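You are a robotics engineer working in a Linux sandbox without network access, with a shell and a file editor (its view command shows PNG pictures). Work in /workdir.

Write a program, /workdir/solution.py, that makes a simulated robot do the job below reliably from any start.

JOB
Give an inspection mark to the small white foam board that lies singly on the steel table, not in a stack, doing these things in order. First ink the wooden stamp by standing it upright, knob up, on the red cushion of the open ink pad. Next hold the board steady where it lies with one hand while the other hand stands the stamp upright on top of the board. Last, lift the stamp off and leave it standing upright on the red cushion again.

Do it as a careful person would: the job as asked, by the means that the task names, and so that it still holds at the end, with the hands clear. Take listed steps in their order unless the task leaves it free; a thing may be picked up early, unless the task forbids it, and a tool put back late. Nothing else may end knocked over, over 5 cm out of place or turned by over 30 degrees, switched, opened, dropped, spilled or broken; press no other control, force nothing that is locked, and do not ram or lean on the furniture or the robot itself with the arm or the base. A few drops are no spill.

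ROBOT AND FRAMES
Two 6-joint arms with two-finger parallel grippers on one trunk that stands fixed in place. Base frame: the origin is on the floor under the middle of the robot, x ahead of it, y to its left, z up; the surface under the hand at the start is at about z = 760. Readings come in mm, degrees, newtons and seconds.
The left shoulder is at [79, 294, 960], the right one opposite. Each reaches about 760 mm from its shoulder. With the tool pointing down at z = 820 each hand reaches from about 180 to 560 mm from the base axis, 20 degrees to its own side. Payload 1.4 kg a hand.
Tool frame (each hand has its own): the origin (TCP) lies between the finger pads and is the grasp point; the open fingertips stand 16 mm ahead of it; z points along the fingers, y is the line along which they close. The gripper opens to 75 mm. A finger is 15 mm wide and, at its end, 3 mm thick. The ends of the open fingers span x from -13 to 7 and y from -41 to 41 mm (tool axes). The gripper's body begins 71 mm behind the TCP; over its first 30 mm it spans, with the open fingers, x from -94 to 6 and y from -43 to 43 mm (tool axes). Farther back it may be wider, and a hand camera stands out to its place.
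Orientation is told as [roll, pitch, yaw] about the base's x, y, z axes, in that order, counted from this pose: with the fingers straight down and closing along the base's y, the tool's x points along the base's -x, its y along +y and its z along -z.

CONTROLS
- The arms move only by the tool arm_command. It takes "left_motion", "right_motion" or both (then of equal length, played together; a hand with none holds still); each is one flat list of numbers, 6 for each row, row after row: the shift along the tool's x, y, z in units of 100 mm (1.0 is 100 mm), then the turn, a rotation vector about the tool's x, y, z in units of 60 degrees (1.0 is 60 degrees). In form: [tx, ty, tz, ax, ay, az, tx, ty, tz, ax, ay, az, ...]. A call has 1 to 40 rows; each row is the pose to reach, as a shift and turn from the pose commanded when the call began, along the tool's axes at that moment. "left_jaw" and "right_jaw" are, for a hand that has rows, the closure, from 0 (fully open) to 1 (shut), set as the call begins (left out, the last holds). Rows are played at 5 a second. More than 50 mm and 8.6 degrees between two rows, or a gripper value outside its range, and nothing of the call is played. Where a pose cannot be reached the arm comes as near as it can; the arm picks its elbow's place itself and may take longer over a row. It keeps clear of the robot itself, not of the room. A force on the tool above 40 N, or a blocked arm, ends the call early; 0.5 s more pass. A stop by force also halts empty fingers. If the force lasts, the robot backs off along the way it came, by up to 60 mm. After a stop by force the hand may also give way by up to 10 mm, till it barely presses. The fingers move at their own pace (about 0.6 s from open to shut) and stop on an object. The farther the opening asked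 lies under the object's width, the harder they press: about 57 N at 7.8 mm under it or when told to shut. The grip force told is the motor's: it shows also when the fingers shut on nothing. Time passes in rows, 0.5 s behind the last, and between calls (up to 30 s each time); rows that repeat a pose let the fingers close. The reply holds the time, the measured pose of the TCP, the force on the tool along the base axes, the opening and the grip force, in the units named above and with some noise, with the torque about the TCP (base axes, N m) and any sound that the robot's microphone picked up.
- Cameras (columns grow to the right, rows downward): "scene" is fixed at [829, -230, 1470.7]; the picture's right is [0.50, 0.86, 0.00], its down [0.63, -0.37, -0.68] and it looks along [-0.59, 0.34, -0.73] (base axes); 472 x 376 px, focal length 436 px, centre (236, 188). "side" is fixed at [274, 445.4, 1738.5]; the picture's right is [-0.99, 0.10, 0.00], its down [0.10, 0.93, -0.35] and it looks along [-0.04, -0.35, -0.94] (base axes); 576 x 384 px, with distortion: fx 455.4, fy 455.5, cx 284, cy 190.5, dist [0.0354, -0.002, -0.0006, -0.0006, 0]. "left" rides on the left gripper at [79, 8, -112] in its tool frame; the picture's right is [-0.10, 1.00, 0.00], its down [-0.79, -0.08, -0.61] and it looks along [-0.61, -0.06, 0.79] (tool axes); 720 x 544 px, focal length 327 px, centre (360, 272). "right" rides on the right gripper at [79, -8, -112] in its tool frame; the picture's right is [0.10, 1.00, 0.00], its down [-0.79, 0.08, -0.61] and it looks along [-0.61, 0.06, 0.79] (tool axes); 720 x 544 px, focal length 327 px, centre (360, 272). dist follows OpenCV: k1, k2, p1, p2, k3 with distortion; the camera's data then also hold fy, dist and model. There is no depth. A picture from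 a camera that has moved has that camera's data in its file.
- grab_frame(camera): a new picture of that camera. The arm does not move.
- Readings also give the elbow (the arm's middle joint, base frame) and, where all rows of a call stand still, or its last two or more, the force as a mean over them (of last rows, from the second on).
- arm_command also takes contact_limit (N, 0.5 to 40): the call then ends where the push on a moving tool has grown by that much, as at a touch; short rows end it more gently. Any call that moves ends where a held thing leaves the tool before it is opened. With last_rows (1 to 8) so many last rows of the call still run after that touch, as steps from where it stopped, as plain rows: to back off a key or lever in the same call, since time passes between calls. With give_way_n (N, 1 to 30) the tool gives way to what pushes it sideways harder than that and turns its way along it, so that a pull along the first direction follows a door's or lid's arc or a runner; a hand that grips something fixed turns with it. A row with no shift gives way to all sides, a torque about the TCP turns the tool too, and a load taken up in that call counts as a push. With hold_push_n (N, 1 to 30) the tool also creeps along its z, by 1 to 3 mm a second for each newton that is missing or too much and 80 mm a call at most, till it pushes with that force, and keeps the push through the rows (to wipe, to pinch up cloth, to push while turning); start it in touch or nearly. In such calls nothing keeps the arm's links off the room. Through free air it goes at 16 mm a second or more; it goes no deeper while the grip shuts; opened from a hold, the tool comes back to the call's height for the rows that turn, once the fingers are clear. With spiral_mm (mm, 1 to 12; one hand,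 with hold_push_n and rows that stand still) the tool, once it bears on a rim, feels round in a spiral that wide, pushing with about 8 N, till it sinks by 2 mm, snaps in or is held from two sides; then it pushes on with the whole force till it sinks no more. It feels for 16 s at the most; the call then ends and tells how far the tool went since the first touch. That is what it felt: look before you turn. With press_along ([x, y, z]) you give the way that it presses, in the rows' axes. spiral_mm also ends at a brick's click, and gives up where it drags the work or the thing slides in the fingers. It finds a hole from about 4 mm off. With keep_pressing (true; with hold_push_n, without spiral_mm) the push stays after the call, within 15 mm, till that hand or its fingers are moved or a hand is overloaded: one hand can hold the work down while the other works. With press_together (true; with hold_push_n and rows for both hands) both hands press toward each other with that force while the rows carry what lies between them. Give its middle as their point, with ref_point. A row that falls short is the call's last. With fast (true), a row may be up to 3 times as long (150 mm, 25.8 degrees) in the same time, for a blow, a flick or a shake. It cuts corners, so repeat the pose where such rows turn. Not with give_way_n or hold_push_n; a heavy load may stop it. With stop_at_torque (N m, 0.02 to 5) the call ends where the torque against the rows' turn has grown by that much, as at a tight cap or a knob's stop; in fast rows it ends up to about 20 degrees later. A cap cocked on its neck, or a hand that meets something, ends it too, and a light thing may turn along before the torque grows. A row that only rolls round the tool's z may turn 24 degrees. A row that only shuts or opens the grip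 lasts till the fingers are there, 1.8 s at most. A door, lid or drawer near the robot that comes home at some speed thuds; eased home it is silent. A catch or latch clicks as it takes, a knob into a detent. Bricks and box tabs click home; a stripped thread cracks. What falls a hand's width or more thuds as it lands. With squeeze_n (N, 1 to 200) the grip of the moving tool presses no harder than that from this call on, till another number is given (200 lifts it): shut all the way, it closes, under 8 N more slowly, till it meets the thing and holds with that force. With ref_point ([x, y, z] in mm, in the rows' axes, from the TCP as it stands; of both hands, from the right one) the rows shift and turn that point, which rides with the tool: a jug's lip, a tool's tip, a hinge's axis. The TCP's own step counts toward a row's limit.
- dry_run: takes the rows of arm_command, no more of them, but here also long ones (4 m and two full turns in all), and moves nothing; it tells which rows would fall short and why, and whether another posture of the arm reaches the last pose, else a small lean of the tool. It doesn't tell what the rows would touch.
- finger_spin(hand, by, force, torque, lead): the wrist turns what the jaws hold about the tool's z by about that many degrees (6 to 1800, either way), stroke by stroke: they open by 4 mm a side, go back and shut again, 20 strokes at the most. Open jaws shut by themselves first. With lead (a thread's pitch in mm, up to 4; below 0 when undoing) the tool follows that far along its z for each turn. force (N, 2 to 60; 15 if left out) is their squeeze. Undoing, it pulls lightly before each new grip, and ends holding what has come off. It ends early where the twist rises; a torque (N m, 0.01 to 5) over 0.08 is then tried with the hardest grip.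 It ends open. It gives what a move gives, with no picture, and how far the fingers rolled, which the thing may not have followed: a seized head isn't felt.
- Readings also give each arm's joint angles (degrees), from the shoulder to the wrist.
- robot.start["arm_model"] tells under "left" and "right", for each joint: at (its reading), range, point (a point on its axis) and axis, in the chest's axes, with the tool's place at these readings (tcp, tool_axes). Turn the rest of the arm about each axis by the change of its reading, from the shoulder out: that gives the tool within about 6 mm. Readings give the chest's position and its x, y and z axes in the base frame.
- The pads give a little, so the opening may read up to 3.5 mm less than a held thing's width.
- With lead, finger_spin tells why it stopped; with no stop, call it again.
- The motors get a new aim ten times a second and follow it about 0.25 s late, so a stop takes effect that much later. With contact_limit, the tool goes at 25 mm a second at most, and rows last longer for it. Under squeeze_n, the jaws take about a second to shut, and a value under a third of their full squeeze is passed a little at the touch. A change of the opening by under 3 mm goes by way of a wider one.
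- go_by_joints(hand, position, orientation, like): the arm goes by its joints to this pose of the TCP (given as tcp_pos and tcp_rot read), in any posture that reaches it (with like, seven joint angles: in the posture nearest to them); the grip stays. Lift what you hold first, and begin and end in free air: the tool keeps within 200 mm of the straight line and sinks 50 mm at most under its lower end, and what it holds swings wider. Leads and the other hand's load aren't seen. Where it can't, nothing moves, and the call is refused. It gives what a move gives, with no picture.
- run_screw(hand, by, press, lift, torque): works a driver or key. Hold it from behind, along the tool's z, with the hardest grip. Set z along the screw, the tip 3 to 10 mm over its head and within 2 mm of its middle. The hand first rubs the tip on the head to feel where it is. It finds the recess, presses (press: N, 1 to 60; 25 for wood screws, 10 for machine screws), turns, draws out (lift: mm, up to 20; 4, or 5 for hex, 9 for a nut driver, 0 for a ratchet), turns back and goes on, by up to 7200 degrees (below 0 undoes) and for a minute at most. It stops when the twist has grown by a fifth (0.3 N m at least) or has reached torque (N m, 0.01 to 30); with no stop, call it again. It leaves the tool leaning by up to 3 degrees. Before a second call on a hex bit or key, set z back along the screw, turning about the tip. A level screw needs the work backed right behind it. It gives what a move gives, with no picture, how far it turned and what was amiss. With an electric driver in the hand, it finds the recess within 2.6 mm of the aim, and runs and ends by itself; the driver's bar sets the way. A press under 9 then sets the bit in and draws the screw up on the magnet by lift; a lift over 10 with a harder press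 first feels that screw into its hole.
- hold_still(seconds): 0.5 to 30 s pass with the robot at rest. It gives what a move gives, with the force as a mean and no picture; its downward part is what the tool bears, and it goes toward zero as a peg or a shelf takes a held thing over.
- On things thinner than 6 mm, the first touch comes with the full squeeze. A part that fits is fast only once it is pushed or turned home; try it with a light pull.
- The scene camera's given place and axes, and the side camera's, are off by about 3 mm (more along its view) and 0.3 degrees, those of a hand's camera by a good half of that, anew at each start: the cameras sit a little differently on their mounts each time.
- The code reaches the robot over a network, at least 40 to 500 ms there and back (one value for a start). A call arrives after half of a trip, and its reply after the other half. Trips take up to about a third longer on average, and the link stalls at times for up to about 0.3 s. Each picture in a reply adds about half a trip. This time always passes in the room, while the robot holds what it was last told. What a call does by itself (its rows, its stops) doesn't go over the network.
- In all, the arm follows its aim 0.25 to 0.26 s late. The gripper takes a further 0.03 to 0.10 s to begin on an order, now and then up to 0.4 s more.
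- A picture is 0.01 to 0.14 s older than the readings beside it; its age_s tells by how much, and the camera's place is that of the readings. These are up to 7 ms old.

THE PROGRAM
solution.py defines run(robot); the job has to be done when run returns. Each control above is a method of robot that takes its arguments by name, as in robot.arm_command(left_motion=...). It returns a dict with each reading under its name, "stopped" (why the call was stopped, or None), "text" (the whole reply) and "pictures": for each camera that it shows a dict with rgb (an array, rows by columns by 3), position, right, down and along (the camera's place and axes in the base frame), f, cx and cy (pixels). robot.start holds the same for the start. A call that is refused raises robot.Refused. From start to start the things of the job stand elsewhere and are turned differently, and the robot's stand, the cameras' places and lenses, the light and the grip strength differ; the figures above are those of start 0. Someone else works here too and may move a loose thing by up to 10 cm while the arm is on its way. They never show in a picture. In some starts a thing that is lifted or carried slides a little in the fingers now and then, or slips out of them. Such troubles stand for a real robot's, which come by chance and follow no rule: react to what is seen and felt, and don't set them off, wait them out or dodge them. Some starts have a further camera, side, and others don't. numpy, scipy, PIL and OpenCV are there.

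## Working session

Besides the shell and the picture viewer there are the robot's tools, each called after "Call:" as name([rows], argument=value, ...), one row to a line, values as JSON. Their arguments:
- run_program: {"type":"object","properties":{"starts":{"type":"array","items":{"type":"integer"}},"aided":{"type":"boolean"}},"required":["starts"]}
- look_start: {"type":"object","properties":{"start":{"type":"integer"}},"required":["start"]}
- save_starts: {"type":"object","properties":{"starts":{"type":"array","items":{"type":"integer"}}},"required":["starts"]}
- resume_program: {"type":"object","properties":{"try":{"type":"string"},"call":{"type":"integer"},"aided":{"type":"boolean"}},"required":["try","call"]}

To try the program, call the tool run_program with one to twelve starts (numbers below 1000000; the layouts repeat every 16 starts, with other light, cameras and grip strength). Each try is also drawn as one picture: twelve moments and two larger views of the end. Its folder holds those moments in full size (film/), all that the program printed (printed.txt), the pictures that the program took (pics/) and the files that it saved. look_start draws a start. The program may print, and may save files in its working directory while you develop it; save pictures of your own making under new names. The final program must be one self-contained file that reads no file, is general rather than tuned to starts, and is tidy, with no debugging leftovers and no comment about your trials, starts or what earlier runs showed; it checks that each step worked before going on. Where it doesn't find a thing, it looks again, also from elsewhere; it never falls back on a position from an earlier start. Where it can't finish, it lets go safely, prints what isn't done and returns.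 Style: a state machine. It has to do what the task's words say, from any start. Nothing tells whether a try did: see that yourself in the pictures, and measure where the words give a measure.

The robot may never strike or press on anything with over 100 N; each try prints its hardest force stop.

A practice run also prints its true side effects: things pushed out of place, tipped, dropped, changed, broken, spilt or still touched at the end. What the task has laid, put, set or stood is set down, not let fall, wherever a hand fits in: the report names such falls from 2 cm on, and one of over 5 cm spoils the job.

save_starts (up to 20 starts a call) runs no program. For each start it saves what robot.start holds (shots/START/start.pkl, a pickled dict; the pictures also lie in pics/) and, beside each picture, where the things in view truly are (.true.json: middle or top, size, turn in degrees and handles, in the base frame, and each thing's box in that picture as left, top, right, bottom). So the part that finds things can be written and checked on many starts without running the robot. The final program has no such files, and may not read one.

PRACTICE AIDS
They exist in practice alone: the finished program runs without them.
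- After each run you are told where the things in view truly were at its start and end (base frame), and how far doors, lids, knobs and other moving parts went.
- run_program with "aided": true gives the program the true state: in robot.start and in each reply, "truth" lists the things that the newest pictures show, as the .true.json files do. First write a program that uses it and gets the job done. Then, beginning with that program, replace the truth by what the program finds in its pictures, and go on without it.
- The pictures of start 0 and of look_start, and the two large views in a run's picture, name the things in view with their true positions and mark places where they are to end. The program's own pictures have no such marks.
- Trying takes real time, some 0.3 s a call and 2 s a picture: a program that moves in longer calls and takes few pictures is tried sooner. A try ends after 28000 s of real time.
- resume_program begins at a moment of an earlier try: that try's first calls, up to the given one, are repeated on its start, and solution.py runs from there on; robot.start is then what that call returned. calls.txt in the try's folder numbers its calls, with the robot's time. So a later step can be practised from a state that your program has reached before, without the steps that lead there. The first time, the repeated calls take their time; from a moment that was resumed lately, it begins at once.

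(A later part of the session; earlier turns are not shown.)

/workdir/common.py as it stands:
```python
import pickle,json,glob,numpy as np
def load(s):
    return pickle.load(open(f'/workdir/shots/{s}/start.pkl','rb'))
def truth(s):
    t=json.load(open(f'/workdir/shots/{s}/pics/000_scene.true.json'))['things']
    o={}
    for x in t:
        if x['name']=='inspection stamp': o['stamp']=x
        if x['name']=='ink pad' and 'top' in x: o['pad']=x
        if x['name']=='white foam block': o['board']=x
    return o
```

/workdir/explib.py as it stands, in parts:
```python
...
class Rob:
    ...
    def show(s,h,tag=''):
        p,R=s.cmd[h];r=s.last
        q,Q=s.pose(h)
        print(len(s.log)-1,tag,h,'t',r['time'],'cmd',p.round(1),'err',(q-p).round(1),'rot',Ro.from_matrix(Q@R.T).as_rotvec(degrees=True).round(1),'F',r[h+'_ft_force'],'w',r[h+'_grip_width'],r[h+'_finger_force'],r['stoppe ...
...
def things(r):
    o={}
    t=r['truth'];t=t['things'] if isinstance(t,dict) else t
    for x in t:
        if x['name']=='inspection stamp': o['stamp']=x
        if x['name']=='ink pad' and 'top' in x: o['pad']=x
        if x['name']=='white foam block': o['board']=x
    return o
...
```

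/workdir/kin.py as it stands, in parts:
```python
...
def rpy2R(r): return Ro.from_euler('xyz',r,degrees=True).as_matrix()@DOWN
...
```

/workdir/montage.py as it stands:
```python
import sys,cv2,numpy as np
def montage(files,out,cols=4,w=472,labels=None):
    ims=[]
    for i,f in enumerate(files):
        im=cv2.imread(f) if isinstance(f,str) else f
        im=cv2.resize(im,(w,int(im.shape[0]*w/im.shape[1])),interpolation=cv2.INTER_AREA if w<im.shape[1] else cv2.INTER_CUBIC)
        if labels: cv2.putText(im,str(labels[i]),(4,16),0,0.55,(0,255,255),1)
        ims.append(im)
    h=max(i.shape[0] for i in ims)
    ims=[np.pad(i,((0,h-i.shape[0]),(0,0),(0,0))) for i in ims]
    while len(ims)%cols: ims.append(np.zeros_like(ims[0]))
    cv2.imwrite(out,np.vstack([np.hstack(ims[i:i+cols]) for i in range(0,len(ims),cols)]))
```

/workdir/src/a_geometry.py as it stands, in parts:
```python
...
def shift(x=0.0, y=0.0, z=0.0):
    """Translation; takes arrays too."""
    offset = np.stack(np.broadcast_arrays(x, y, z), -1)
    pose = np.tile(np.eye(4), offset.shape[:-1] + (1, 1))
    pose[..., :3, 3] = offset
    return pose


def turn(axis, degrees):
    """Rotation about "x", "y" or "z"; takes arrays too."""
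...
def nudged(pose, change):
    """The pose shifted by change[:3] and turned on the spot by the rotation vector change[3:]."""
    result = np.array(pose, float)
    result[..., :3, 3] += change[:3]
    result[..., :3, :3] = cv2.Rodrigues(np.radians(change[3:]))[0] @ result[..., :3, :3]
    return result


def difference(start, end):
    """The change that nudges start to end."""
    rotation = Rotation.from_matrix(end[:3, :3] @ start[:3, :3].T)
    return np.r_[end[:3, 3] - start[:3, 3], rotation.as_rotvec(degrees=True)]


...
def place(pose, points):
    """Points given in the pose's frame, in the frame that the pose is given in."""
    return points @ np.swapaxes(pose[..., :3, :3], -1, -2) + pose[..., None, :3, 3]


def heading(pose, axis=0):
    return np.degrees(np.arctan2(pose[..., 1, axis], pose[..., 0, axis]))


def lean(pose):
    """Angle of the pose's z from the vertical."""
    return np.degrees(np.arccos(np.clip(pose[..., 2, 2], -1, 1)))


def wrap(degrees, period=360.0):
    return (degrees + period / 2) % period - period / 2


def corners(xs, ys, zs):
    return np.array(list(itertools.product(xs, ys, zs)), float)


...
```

```bash
cd /workdir; cat > src/b_vision.py <<'E'


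# ---------------------------------------------------------------- the things
# The stamp's origin is the middle of its foot, the pad's that of its cushion, the board's that
# of its top. Their x runs along their long side.

STAMP_HALF, CUSHION_HALF, BOARD_HALF = np.array([(29.0, 16.0), (48.0, 29.0), (76.5, 52.5)])
TRAY_HALF = np.array([55.0, 36.0])
STAMP_HEIGHT, KNOB_HEIGHT, KNOB_WIDTH = 77.0, 66.0, 30.0
CUSHION_TOP, BOARD_TOP = TABLE + 14.0, TABLE + 34.0


def block(half, low, high):
    return corners((-half[0], half[0]), (-half[1], half[1]), (low, high))


def turned_part(*profile):
    angles = np.linspace(0, 2 * np.pi, 28, endpoint=False)
    return np.array([(r * np.cos(a), r * np.sin(a), z) for z, r in profile for a in angles])


STAMP_PARTS = [
    np.vstack([block(STAMP_HALF - (0, 1), 5.5, 21), block(STAMP_HALF - (1, 0), 5.5, 21),
               block(STAMP_HALF - 1, 4.5, 22)]),
    turned_part((22, 10.3), (35.5, 6.2)),
    turned_part((35.5, 6.2), (47, 7)),
    turned_part((47, 7), (61, 14.1), (67, 15), (71.5, 14), (77, 11.1))]
BOARD_FACE, BOARD_BODY = block(BOARD_HALF - 0.5, 0, 0), block(BOARD_HALF - 0.5, -34, 0)
CUSHION_FACE = block(CUSHION_HALF, 0, 0)

# face: convex parts that show the thing's colour; body: those that may; inside and outside:
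# points that should and should not show it.
Shape = namedtuple("Shape", "face body inside outside")


def flat_shape(half, face, body):
    steps = np.linspace(-0.92, 0.92, 7)
    ring = [(x, y, 0) for x in steps * half[0] for y in (-half[1] - 7, half[1] + 7)]
    ring += [(x, y, 0) for y in steps * half[1] for x in (-half[0] - 7, half[0] + 7)]
    return Shape([face], [body], corners(steps * half[0], steps * half[1], (0,)), np.array(ring))


SHAPES = {
    "stamp": Shape(STAMP_PARTS, STAMP_PARTS,
                   np.vstack([corners((-26, -13, 0, 13, 26), (-13, 0, 13), (8, 20)),
                              corners((-8, 8), (-8, 8), (60, 66, 73)),
                              corners((0,), (0,), (30, 36, 42, 48, 54))]), np.empty((0, 3))),
    "pad": flat_shape(CUSHION_HALF, CUSHION_FACE, CUSHION_FACE),
    "board": flat_shape(BOARD_HALF, BOARD_FACE, BOARD_BODY)}

# How the stamp can rest on a surface: upright, on a long side, on an end.
UPRIGHT = np.eye(4)
FALLEN = [shift(z=16) @ turn("x", 90), shift(z=29.5) @ turn("y", 106)]
WORK_AREA = np.array([[150.0, -480.0], [760.0, 520.0]])


def within(pose, half, points):
    """How far points lie inside a level rectangle; negative outside it."""
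    local = (points[..., :2] - pose[:2, 3]) @ pose[:2, :2]
    return (half - np.abs(local)).min(-1)


def surface_under(points, things):
    """Height of what the stamp would rest on at these points."""
    height = np.full(points.shape[:-1], TABLE)
    for name, half, top in (("pad", TRAY_HALF, CUSHION_TOP), ("board", BOARD_HALF, BOARD_TOP)):
        if name in things:
            height = np.where(within(things[name], half, points) > 0, top, height)
    return height


# ---------------------------------------------------------------- seeing

Sighting = namedtuple("Sighting", "pose error quality")

# Standard deviations: shifts in mm, then turns in degrees.
ANYWHERE_LEVEL = np.array([60, 60, 0.5, 0.5, 0.5, 40])
ANYWHERE_LOOSE = np.array([60, 60, 4, 10, 10, 40])
AS_KNOWN = np.array([4, 4, 0.5, 0.5, 0.5, 2])
IN_FINGERS = np.array([6, 6, 6, 10, 10, 10])
EXACT = np.full(6, 0.01)
HAND_SLANT = np.array([0.01, 0.01, 3, 3, 3, 0.01])
HAND_DRIFT = np.array([3, 3, 3, 2.5, 2.5, 2.5])


def camera_pose(picture):
    pose = np.eye(4)
    for column, key in enumerate(("right", "down", "along", "position")):
        pose[:3, column] = picture[key]
    pose[:3, :3] = Rotation.from_matrix(pose[:3, :3]).as_matrix()
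    return pose


class View:
    """One picture: its geometry, and where it shows wood, red cushion and white foam.

    For a hand camera, mount is its pose in the tool frame, and error is the change that nudges
    the tool's pose as read to its true pose.
    """

    def __init__(self, picture, grey=None, mount=None, opening=0.0):
        self.on_hand = mount is not None
        self.mount = mount if self.on_hand else np.eye(4)
        self.tool = camera_pose(picture) @ np.linalg.inv(self.mount)
        self.focal = np.array([picture["f"], picture.get("fy") or picture["f"]], float)
        self.centre = np.array([picture["cx"], picture["cy"]], float) - 0.5
        self.distortion = np.array(picture.get("dist", np.zeros(5)), float)
        image = cv2.GaussianBlur(np.asarray(picture["rgb"], np.float32), (0, 0), 0.7)
        self.size = np.array(image.shape[1::-1])
        self.hidden = np.zeros(image.shape[:2], bool)
        if self.on_hand:
            self.hidden = self.silhouette(self._gripper(opening), self.tool, np.zeros(6))
        self.grey = self._table_colour(image) if grey is None else grey
        red, green, blue = cv2.split(image / self.grey.astype(np.float32))
        warm, yellow = np.log((red + 0.05) / (green + 0.05)), np.log((green + 0.05) / (blue + 0.05))
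        self.masks = {
            "stamp": (warm > 0.1) & (warm < 0.62) & (yellow > 0.1) & (warm + yellow > 0.3),
            "pad": (warm > 0.62) & (yellow < 0.25) & (red > 0.35),
            "board": (green > 1.35) & (warm + yellow < -0.04) & (warm + yellow > -0.35)}
        self.signals = {"stamp": red - blue - (red - green - 1.6 * (green - blue)).clip(0),
                        "pad": red - green - 1.2 * (green - blue).clip(0),
                        "board": blue / 2}
        self.not_table = (green > 1.6) | (np.hypot(warm, yellow) > 0.17)

    @staticmethod
    def _gripper(opening):
        inner = opening / 2
        finger = np.vstack([corners((-5, 2), (inner, inner + 3), (16,)),
                            corners((-40, 6), (inner, inner + 31), (-52,))])
        body = corners((-94, 6), (-inner - 33, inner + 33), (-52, -100))
        return [finger, finger * (1, -1, 1), body, corners((-74, -6), (-45, 45), (-60, -140))]

    def _table_colour(self, image):
        table = corners(np.arange(220, 650, 12), np.arange(-400, 400, 12), (TABLE,))
        pixels = self.project(table, np.zeros(6))
        column, row = pixels[self.shows(pixels)].round().astype(int).T
        return np.median(image[row, column], 0)

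    def project(self, points, error):
        camera = nudged(self.tool, error) @ self.mount
        local = (points - camera[:3, 3]) @ camera[:3, :3]
        flat = local[..., :2] / np.maximum(local[..., 2:], 5.0)
        if self.distortion.any():
            k1, k2, p1, p2, k3 = self.distortion
            x, y = np.moveaxis(flat.clip(-2, 2), -1, 0)
            square = x * x + y * y
            radial = 1 + square * (k1 + square * (k2 + square * k3))
            flat = np.stack([x * radial + 2 * p1 * x * y + p2 * (square + 2 * x * x),
                             y * radial + 2 * p2 * x * y + p1 * (square + 2 * y * y)], -1)
        return flat * self.focal + self.centre

    def point_at(self, pixel, height, error):
        """Where the pixel's ray comes down to that height, and how far away; None if never."""
        camera = nudged(self.tool, error) @ self.mount
        ray = camera[:3, :3] @ np.r_[(pixel - self.centre) / self.focal, 1]
        depth = (height - camera[2, 3]) / min(ray[2], -1e-6)
        return (camera[:3, 3] + depth * ray, depth) if 0 < depth < 2500 else None

    def sample(self, image, pixels):
        column, row = np.moveaxis(pixels.clip(0, self.size - 1).round().astype(int), -1, 0)
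        return image[row, column]

    def shows(self, pixels):
        return ((pixels > 3) & (pixels < self.size - 4)).all(-1) & ~self.sample(self.hidden, pixels)

    def silhouette(self, parts, pose, error):
        mask = np.zeros(self.size[::-1], np.uint8)
        for part in parts:
            pixels = self.project(place(pose, part), error).clip(-8000, 8000)
            cv2.fillConvexPoly(mask, cv2.convexHull((pixels * 8).astype(np.int32)), 1, shift=3)
        return mask > 0

    def covered(self, name):
        """Pixels that tell nothing about this thing, since something stands before it."""
        return self.hidden if name == "stamp" else self.hidden | grown(self.masks["stamp"], 3)


def grown(mask, pixels):
    kernel = cv2.getStructuringElement(cv2.MORPH_ELLIPSE, (2 * pixels + 1, 2 * pixels + 1))
    return cv2.dilate(mask.astype(np.uint8), kernel) > 0


def outline(view, parts, pose, error):
    """Points (in the thing's frame) along the outline of convex parts, with outward normals."""
    rims = []
    for part in parts:
        pixels = view.project(place(pose, part), error)
        hull = cv2.convexHull(pixels.astype(np.float32), returnPoints=False)[:, 0]
        sides = np.roll(pixels[hull], -1, 0) - pixels[hull]
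        lengths = np.linalg.norm(sides, axis=1) + 1e-9
        rims.append((part[hull], pixels[hull], sides[:, ::-1] * (1, -1) / lengths[:, None], lengths))
    spacing = max(2.0, sum(rim[3].sum() for rim in rims) / 250)
    points, normals = [], []
    for rim in rims:
        vertices, _, outward, lengths = rim
        starts = np.r_[0, np.cumsum(lengths)]
        along = np.arange(spacing / 2, starts[-1], spacing)
        side = np.searchsorted(starts, along) - 1
        share = ((along - starts[side]) / lengths[side])[:, None]
        samples = vertices[side] * (1 - share) + np.roll(vertices, -1, 0)[side] * share
        beside = view.project(place(pose, samples), error) + 1.5 * outward[side]
        free = np.ones(len(side), bool)
        for other in rims:
            if other is not rim:
                free &= ((beside[:, None] - other[1]) * other[2]).sum(-1).max(1) > 0
        points.append(samples[free])
        normals.append(outward[side][free])
    return np.vstack(points), np.vstack(normals)


def find_edges(view, name, pixels, normals, reach):
    """For each pixel, the spot along its normal where the thing's colour ends, if there is one."""
    offsets = np.arange(-reach - 3, reach + 3.1, 0.5)
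    lines = (pixels[:, None] + normals[:, None] * offsets[:, None]).astype(np.float32)
    signal = cv2.remap(view.signals[name], lines, None, cv2.INTER_LINEAR,
                       borderMode=cv2.BORDER_REPLICATE)
    inside = view.sample(view.masks[name], lines)
    offsets = offsets[6:-6]
    drop = signal[:, 4:-8] - signal[:, 8:-4]
    inner_edge = inside[:, 12:] * (0.4 if name == "board" else 0.9)
    score = drop * inside[:, :-12] * (1 - inner_edge) * np.exp(-0.5 * (offsets / (reach + 1)) ** 2)
    rows, best = np.arange(len(pixels)), score.argmax(1).clip(1, len(offsets) - 2)
    before, peak, after = (drop[rows, best + step] for step in (-1, 0, 1))
    fine = ((before - after) / np.minimum(2 * (before - 2 * peak + after), -1e-6)).clip(-1, 1)
    edges = pixels + normals * (offsets[best] + fine / 2)[:, None]
    return edges, (score[rows, best] > 0.03) & view.shows(edges)


def fit(view, name, start, expected, spread, error_spread, reaches=(14, 10, 7, 5, 3, 2, 2)):
    """Fit a thing's pose and the hand's error to the edges; start and expected are Sightings."""
    shape, pose, error = SHAPES[name], start.pose, start.error
    covered = view.covered(name)
    stiffness = 1 / np.r_[spread, error_spread] ** 2
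    for reach in reaches:
        points, normals = outline(view, shape.face, pose, error)
        if len(points) < 10:
            return Sighting(pose, error, 0.0)

        def pixels(change):
            return view.project(place(nudged(pose, change[:6]), points), error + change[6:])

        now = pixels(np.zeros(12))
        edges, found = find_edges(view, name, now, normals, reach)
        found &= ~view.sample(covered, edges + 2 * normals)
        slopes = np.array([((pixels(0.01 * step) - now) * normals).sum(1) / 0.01
                           for step in np.eye(12)]).T
        misses = ((edges - now) * normals).sum(1)
        pull = np.r_[difference(pose, expected.pose), expected.error - error] * stiffness
        change = np.zeros(12)
        for _ in range(4):
            weights = 0.4 * found / (1 + ((misses - slopes @ change) / (0.25 * reach)) ** 2)
            change = np.linalg.solve(slopes.T @ (slopes * weights[:, None]) + np.diag(stiffness),
                                     slopes.T @ (weights * misses) + pull)
        pose, error = nudged(pose, change[:6]), error + change[6:]
    return Sighting(pose, error, fit_quality(view, name, pose, error))


def fit_quality(view, name, pose, error):
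    """1 where colour fills the outline, stops at it and the whole is in view; down to 0."""
    shape, mask, covered = SHAPES[name], view.masks[name], view.covered(name)
    points, normals = outline(view, shape.face, pose, error)
    pixels = view.project(place(pose, points), error)
    seen = view.shows(pixels) & ~view.sample(covered, pixels + 2 * normals)
    face = view.silhouette(shape.face, pose, error) & ~covered
    if seen.sum() < 10 or not face.any():
        return 0.0
    edges, found = find_edges(view, name, pixels, normals, 4)
    slack = 1.2 if name != "board" else 1.2 + len(points) / 150
    support = (found & (np.linalg.norm(edges - pixels, axis=1) < slack))[seen].mean()
    body = grown(view.silhouette(shape.body, pose, error), 2)
    ring = grown(body, 4) & ~body & ~covered
    spill = mask[ring].mean() if ring.any() else 1.0
    return max(0.0, (support + mask[face].mean()) / 2 - 1.5 * spill - 0.3 * (1 - seen.mean()))


def rough_poses(view, name, error, things, rests):
    """Poses on the table in which the thing would best explain the patches of its colour."""
    shape, mask = SHAPES[name], view.masks[name]
    evidence = np.where(view.covered(name), 0.0, mask * 2.0 - 1)
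    evidence = np.pad(evidence[1:-1, 1:-1], 1).astype(np.float32)
    evidence = cv2.GaussianBlur(evidence, (0, 0), 3.0 if view.on_hand else 1.0)
    heights = {"stamp": (TABLE, CUSHION_TOP, BOARD_TOP), "pad": (CUSHION_TOP,),
               "board": (BOARD_TOP,)}[name]
    size = np.ptp(shape.inside, axis=0).max()
    steps = np.linspace(-0.3, 0.3, 9) * size
    _, _, stats, middles = cv2.connectedComponentsWithStats(grown(mask, 1).astype(np.uint8))
    patches = [i for i in 1 + np.argsort(-stats[1:, cv2.CC_STAT_AREA])[:12]]
    ranked = []
    for patch, height, rest in itertools.product(patches, heights, rests):
        middle = place(rest, shape.inside).mean(0)
        hit = view.point_at(middles[patch], height + middle[2], error)
        if hit is None or (hit[0][:2] < WORK_AREA[0]).any() or (hit[0][:2] > WORK_AREA[1]).any():
            continue
        if not 0.05 < stats[patch, cv2.CC_STAT_AREA] / (size * view.focal[0] / hit[1]) ** 2 < 4:
            continue
        x, y, yaw = corners(steps, steps, range(0, 180 if rest is UPRIGHT else 360, 12)).T
        poses = (shift(hit[0][0] + x, hit[0][1] + y, height) @ turn("z", yaw)
                 @ shift(-middle[0], -middle[1]) @ rest)
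        score = view.sample(evidence, view.project(place(poses, shape.inside), error)).mean(1)
        if len(shape.outside):
            around = view.sample(evidence, view.project(place(poses, shape.outside), error))
            score -= around.clip(0).mean(1)
        if name == "stamp":
            below = surface_under(place(poses, np.array([(0.0, 0.0, 20.0)]))[:, 0], things)
            score[below != height] = -1
        for _ in range(2):
            best = score.argmax()
            ranked.append((score[best], len(ranked), poses[best]))
            score[np.abs(wrap(yaw - yaw[best], 180 if rest is UPRIGHT else 360)) < 30] = -1
    return [pose for score, _, pose in sorted(ranked, reverse=True)[:2 + 2 * len(rests)] if score > 0]


def find(view, name, error, things, fallen_too=False):
    """The best Sighting of a thing, wherever it is in the view; None if it does not show."""
    spread = ANYWHERE_LOOSE if fallen_too else ANYWHERE_LEVEL
    guesses = rough_poses(view, name, error, things, [UPRIGHT] + FALLEN * fallen_too)
    known = things.get(name)
    best = Sighting(None, error, 0.0)
    for guess in ([] if known is None else [known]) + guesses:
        start = Sighting(guess, error, 0.0)
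        if view.on_hand:
            sighting = fit(view, name, start, start, spread, HAND_SLANT)
        else:
            sighting = fit(view, name, start, start, spread, EXACT, (5, 4, 3, 2, 2))
        best = max(best, sighting, key=lambda each: each.quality)
        if best.quality > 0.88:
            break
    if best.quality < 0.5:
        return None
    if view.on_hand and known is not None:
        pose = like(best.pose, known)
        distance, angle = gap(pose, known)
        if distance < 20 and angle < 9:
            spread = np.r_[AS_KNOWN[:2], spread[2:5], AS_KNOWN[5]]
            return fit(view, name, best._replace(pose=pose), Sighting(settled(known), error, 0.0),
                       spread, HAND_DRIFT, (3, 2))
    return best


def like(pose, other):
    """Of a thing's two poses that look alike, the one nearer to other."""
    return pose if pose[:3, 0] @ other[:3, 0] >= 0 else pose @ turn("z", 180)


def settled(pose):
    """The pose made level, if it nearly is."""
    return shift(*pose[:3, 3]) @ turn("z", heading(pose)) if lean(pose) < 4 else pose
E
cat > dev.py <<'E'
import glob
for f in sorted(glob.glob('/workdir/src/*.py')): exec(compile(open(f).read(),f,'exec'))
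from common import load,truth
from montage import montage
import pickle,time,kin
np.set_printoptions(precision=1,suppress=True,linewidth=170,floatmode='fixed',sign=' ')
def rd(d,h):
    T=np.eye(4);T[:3,:3]=kin.rpy2R(d[h+'_tcp_rot']);T[:3,3]=d[h+'_tcp_pos'];return T
def tposes(t):
    o={}
    if 'stamp' in t: o['stamp']=shift(*t['stamp']['centre'][:2],t['stamp']['foot_top_z'][0])@turn('z',t['stamp']['yaw'])
    if 'pad' in t: o['pad']=shift(*t['pad']['top'])@turn('z',t['pad']['yaw'])
    if 'board' in t: o['board']=shift(*t['board']['centre'][:2],794)@turn('z',t['board']['yaw'])
    return o
def overlay(rgb,view,items,k=1,hid=True):
    im=cv2.resize(np.ascontiguousarray(rgb[...,::-1]),None,fx=k,fy=k,interpolation=cv2.INTER_CUBIC)
    for name,s in items:
        if s is None: continue
        P,n=outline(view,SHAPES[name].face,s.pose,s.error)
        for u in view.project(place(s.pose,P),s.error): cv2.circle(im,tuple(((u+.5)*k).clip(-5000,5000).astype(int)),1,(0,255,0),-1)
    if hid: cv2.drawContours(im,cv2.findContours(cv2.resize(view.hidden.astype(np.uint8),None,fx=k,fy=k),cv2.RETR_LIST,cv2.CHAIN_APPROX_NONE)[0],-1,(255,0,255),1)
    return im
E
cat > t_fixed.py <<'E'
from dev import *
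import sys
E={}
t0=time.time()
for s in range(int(sys.argv[1]),int(sys.argv[2])):
    d=load(s);T=tposes(truth(s))
    for c in ('scene','side'):
        if c not in d['pictures']: continue
        v=View(d['pictures'][c]);things={}
        for n in ('board','pad','stamp'):
            r=find(v,n,np.zeros(6),things)
            if r is None: print(s,c,n,'none');continue
            things[n]=r.pose;e=difference(T[n],like(r.pose,T[n]));E.setdefault((c,n),[]).append(np.r_[np.hypot(*e[:2]),abs(e[5]),r.quality*100])
            if np.hypot(*e[:2])>14 or abs(e[5])>6 or r.quality<.65: print(s,c,n,e,round(r.quality,2))
for k,v in E.items(): print(k,*np.percentile(v,[5,50,95],axis=0).T)
print(time.time()-t0)
E
python3 t_fixed.py 0 56
```

```text
0 side board none
0 side stamp [-4.7  1.9 -0.0 -0.0  0.0  6.4] 0.69
3 side board [-16.2   4.8  -0.0  -0.0   0.0   0.4] 0.66
6 scene pad [ 3.8 -2.2  0.0  0.0  0.1  0.2] 0.65
8 side board [-9.7  3.1  0.0  0.0 -0.0 -0.2] 0.61
8 side stamp [  4.6 -11.5  -0.0   0.0  -0.0 -43.8] 0.55
9 side pad [-0.6 -3.8  0.0 -0.0 -0.0  0.5] 0.63
12 scene stamp [-3.1 -4.7 -0.0 -0.0  0.0 10.3] 0.68
14 side stamp [ 2.8  1.0 -0.0 -0.0  0.0 -8.1] 0.78
16 scene board none
16 scene stamp [-4.4  2.6 -0.0 -0.0 -0.0 -3.9] 0.62
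19 side pad none
21 side board [-2.0 -0.1  0.0 -0.0 -0.0  0.4] 0.64
21 side pad [-1.2  0.5  0.0  0.0 -0.0  0.2] 0.6
22 side stamp none
23 side board none
28 side board [-0.5  6.8  0.0 -0.0 -0.0 -0.4] 0.65
32 side board none
33 scene pad [-6.2 -3.1  0.0  0.1  0.0  7.0] 0.85
33 side pad [ 2.2  5.1  0.0  0.0  0.0  0.3] 0.59
34 side stamp [ 0.3  3.2 -0.0 -0.0  0.1 -2.7] 0.61
35 scene pad [-10.5   9.5   0.0   0.0   0.1   0.2] 0.72
35 scene stamp [-11.1   9.2  -0.0   0.0   0.0   1.7] 0.71
37 side board [ 108.8 -386.5   -0.0    0.0    0.0   45.2] 0.67
38 side board none
38 side stamp none
39 scene pad [ 4.5 -4.4  0.0  0.1  0.2 -0.4] 0.61
42 side pad none
42 side stamp [-1.4 -1.2 -0.0 -0.1  0.0 -4.9] 0.55
44 side board [ 135.3 -413.7   -0.0   -0.0   -0.0   37.7] 0.55
45 side pad none
48 scene board [-17.0  -4.5  -0.0   0.0   0.0  -0.1] 0.51
48 scene stamp [-4.3  3.3 -0.0 -0.0 -0.0 -7.4] 0.58
48 side board [ 141.2 -329.5    0.0   -0.0   -0.0  -30.8] 0.58
49 side pad none
53 side board none
55 scene pad [ 4.3  4.2  0.0  0.1  0.2 -0.4] 0.64
('scene', 'board') [  1.6   4.5  10.2] [ 0.0  0.3  0.7] [ 97.3  99.0  99.7]
('scene', 'pad') [  1.1   5.0  11.1] [ 0.1  1.1  4.4] [ 65.8  83.2  98.8]
('scene', 'stamp') [ 1.6  4.9  9.7] [ 0.2  1.7  4.9] [ 66.8  79.0  91.7]
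('side', 'pad') [ 1.1  3.8  8.2] [ 0.1  2.2  3.6] [ 64.8  78.6  90.9]
('side', 'stamp') [ 0.9  3.1  9.2] [ 0.1  1.6  6.1] [ 66.1  87.8  94.6]
('side', 'board') [   1.1    3.7  187.7] [  0.1   0.4  15.9] [ 62.4  98.6  99.7]
53.838950395584106
```

```bash
cd /workdir; ls; cat src/a_geometry.py
```

```text
an1.py
an2.py
an3.py
an4.py
an5.py
an6.py
an7.py
common.py
dev.py
e1.py
e2.py
e3.py
explib.py
kin.py
montage.py
per0.py
pics
runs
shots
solution.py
src
start0
t_fixed.py
view
"""Ink the stamp, mark the single foam board while holding it, and leave the stamp on its pad.

The fixed cameras give a first plan of the table. Each grasp and each set-down is then steered
by the working hand's camera, by fitting the outlines of the things; the same fit tells how far
the hand truly lies from its readings. Poses are 4 x 4 matrices in the base frame, in mm; angles
are in degrees.
"""
import itertools
from collections import namedtuple

import cv2
import numpy as np
from scipy.spatial.distance import cdist
from scipy.spatial.transform import Rotation

HANDS = ("left", "right")
TABLE = 760.0


class Setback(Exception):
    """A step did not work; the hands are to be freed and the table looked at anew."""


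# ---------------------------------------------------------------- poses

def shift(x=0.0, y=0.0, z=0.0):
    """Translation; takes arrays too."""
    offset = np.stack(np.broadcast_arrays(x, y, z), -1)
    pose = np.tile(np.eye(4), offset.shape[:-1] + (1, 1))
    pose[..., :3, 3] = offset
    return pose


def turn(axis, degrees):
    """Rotation about "x", "y" or "z"; takes arrays too."""
    angle = np.radians(degrees)
    i, j = {"x": (1, 2), "y": (2, 0), "z": (0, 1)}[axis]
    pose = np.tile(np.eye(4), np.shape(angle) + (1, 1))
    pose[..., i, i] = pose[..., j, j] = np.cos(angle)
    pose[..., j, i] = np.sin(angle)
    pose[..., i, j] = -np.sin(angle)
    return pose


def nudged(pose, change):
    """The pose shifted by change[:3] and turned on the spot by the rotation vector change[3:]."""
    result = np.array(pose, float)
    result[..., :3, 3] += change[:3]
    result[..., :3, :3] = cv2.Rodrigues(np.radians(change[3:]))[0] @ result[..., :3, :3]
    return result


def difference(start, end):
    """The change that nudges start to end."""
    rotation = Rotation.from_matrix(end[:3, :3] @ start[:3, :3].T)
    return np.r_[end[:3, 3] - start[:3, 3], rotation.as_rotvec(degrees=True)]


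def gap(start, end):
    """Distance and angle between two poses."""
    change = difference(start, end)
    return np.linalg.norm(change[:3]), np.linalg.norm(change[3:])


def place(pose, points):
    """Points given in the pose's frame, in the frame that the pose is given in."""
    return points @ np.swapaxes(pose[..., :3, :3], -1, -2) + pose[..., None, :3, 3]


def heading(pose, axis=0):
    return np.degrees(np.arctan2(pose[..., 1, axis], pose[..., 0, axis]))


def lean(pose):
    """Angle of the pose's z from the vertical."""
    return np.degrees(np.arccos(np.clip(pose[..., 2, 2], -1, 1)))


def wrap(degrees, period=360.0):
    return (degrees + period / 2) % period - period / 2


def corners(xs, ys, zs):
    return np.array(list(itertools.product(xs, ys, zs)), float)


# ---------------------------------------------------------------- the arms

FINGERS_DOWN = turn("y", 180)
ARM_FOOT = {"left": (60.0, 300.0, 960.0), "right": (60.0, -300.0, 960.0)}
SHOULDER_OUT, UPPER_ARM, FOREARM, FOREARM_CRANK, WRIST = 20.0, 264.0, 252.24, 13.76, 74.0
WRIST_TO_TOOL = turn("y", 90) @ shift(44.0, 0.0, 166.3)
BEAM = np.array([[-130.0, -440.0, 790.0], [152.0, 440.0, 856.0]])

# The joints, alike for both arms: swing, shoulder, elbow, wrist pitch, wrist yaw, roll.
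JOINT_LIMITS = np.array([[-130, -70, 32, -85, -75, -112], [130, 110, 170, 85, 75, 112]], float)
JOINT_EASE = np.array([[-90, -20, 60, -60, -30, -60], [90, 80, 150, 72, 30, 60]], float)
JOINT_STIFFNESS = np.array([80.0, 80.0, 80.0, 10.0, 10.0, 10.0])    # N m per radian
JOINT_DRAG = np.array([0.2, 0.5, 0.5, 0.3, 0.3, 0.25])              # lag that friction leaves


def aim(azimuth, tilt):
    """Tool orientation: fingers down, then tilted to point toward the azimuth."""
    return turn("z", azimuth) @ turn("y", -np.asarray(tilt)) @ FINGERS_DOWN


def joints_for(hand, tool):
    """Inverse kinematics for any array of poses; NaN where the arm is too short."""
    wrist = (tool @ np.linalg.inv(WRIST_TO_TOOL))
    x, y, z = np.moveaxis(wrist[..., :3, 3] - ARM_FOOT[hand], -1, 0)
    swing = np.degrees(np.arctan2(y, x))
    local = turn("z", -swing) @ wrist
    pitch = np.arctan2(-local[..., 2, 0], local[..., 0, 0])
    yaw = np.degrees(np.arcsin(np.clip(local[..., 1, 0], -1, 1)))
    roll = np.degrees(np.arctan2(-local[..., 1, 2], local[..., 1, 1]))
    out = np.hypot(x, y) - SHOULDER_OUT - WRIST * np.cos(pitch)
    up = z + WRIST * np.sin(pitch)
    span = np.hypot(out, up)
    with np.errstate(invalid="ignore"):
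        inner = np.arccos((UPPER_ARM ** 2 + FOREARM ** 2 - span ** 2) / (2 * UPPER_ARM * FOREARM))
        rise = np.arccos((UPPER_ARM ** 2 + span ** 2 - FOREARM ** 2) / (2 * UPPER_ARM * span))
    shoulder = 90 - np.degrees(np.arctan2(up, out) + rise)
    elbow = 180 + FOREARM_CRANK - np.degrees(inner)
    bend = wrap(np.degrees(pitch) - shoulder - elbow + 90)
    return np.stack([swing, shoulder, elbow, bend, yaw, roll], -1)


def links_at(hand, joints):
    """Forward kinematics: frames of the upper arm, the forearm, the wrist and the tool."""
    swing, shoulder, elbow, bend, yaw, roll = np.moveaxis(joints, -1, 0)
    upper = shift(*ARM_FOOT[hand]) @ turn("z", swing) @ shift(SHOULDER_OUT) @ turn("y", shoulder)
    fore = upper @ shift(z=UPPER_ARM) @ turn("y", elbow - 90 - FOREARM_CRANK)
    wrist = fore @ shift(FOREARM) @ turn("y", bend + FOREARM_CRANK)
    tool = wrist @ shift(WRIST) @ turn("z", yaw) @ turn("x", roll) @ WRIST_TO_TOOL
    return upper, fore, wrist, tool


def tool_at(hand, joints):
    return links_at(hand, joints)[3]


def strain(joints):
    """0 for an easy posture, rising toward the joints' limits, infinite beyond them."""
    over = np.maximum((joints - JOINT_EASE[1]) / (JOINT_LIMITS[1] - JOINT_EASE[1]),
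                      (joints - JOINT_EASE[0]) / (JOINT_LIMITS[0] - JOINT_EASE[0]))
    return np.where((over <= 1).all(-1), (over.clip(0) ** 2).sum(-1), np.inf)


def hand_balls(opening):
    """Balls (x, y, z, radius) in the tool frame that enclose the hand and its camera."""
    finger = [(-2, 1, 10, 6), (-3, 2, 0, 10), (-6, 4, -15, 13), (-10, 8, -33, 17),
              (-32, 8, -40, 15), (-8, 15, -55, 18), (-42, 15, -58, 17), (-76, 15, -58, 17)]
    balls = [(x, side * (opening / 2 + y), z, r) for x, y, z, r in finger for side in (-1, 1)]
    balls += [(x, y, -76, 20) for x in (-12, -44, -76) for y in (-28, 0, 28)]
    balls += [(-44, 0, z, 33) for z in (-105, -135, -165, -190)]
    balls += [(0, 0, -116, 12), (25, 0, -118, 12), (52, 0, -120, 12), (87, 0, -122, 22)]
    return np.array(balls, float)


UPPER_BALLS = np.array([(0, 0, z, 48) for z in (70, 135, 200, 264)], float)
FORE_BALLS = np.array([(x, 0, 25 - x / 10, 45) for x in (40, 95, 150, 205)], float)
WRIST_BALLS = np.array([(0, 0, 0, 46), (42, 0, 40, 30), (55, 0, 72, 36), (76, 0, 55, 36),
                        (76, 0, 78, 36)], float)


def arm_balls(hand, joints, opening):
    """Centres (..., n, 3) and radii (n) of balls that enclose the whole arm."""
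    groups = (UPPER_BALLS, FORE_BALLS, WRIST_BALLS, hand_balls(opening))
    centres = [place(frame, group[:, :3]) for frame, group in zip(links_at(hand, joints), groups)]
    return np.concatenate(centres, -2), np.concatenate([group[:, 3] for group in groups])


def room_between(these, those):
    """Least distance of each posture in these (centres, radii) from all balls in those."""
    centres, radii = these
    others = those[0].reshape(-1, 3)
    other_radii = np.resize(those[1], len(others))
    nearest = (cdist(centres.reshape(-1, 3), others) - other_radii).min(1)
    return (nearest.reshape(centres.shape[:-1]) - radii).min(-1)


def room_to_beam(centres, radii):
    outside = np.maximum(BEAM[0] - centres, centres - BEAM[1]).clip(0)
    return (np.linalg.norm(outside, axis=-1) - radii).min(-1)
```

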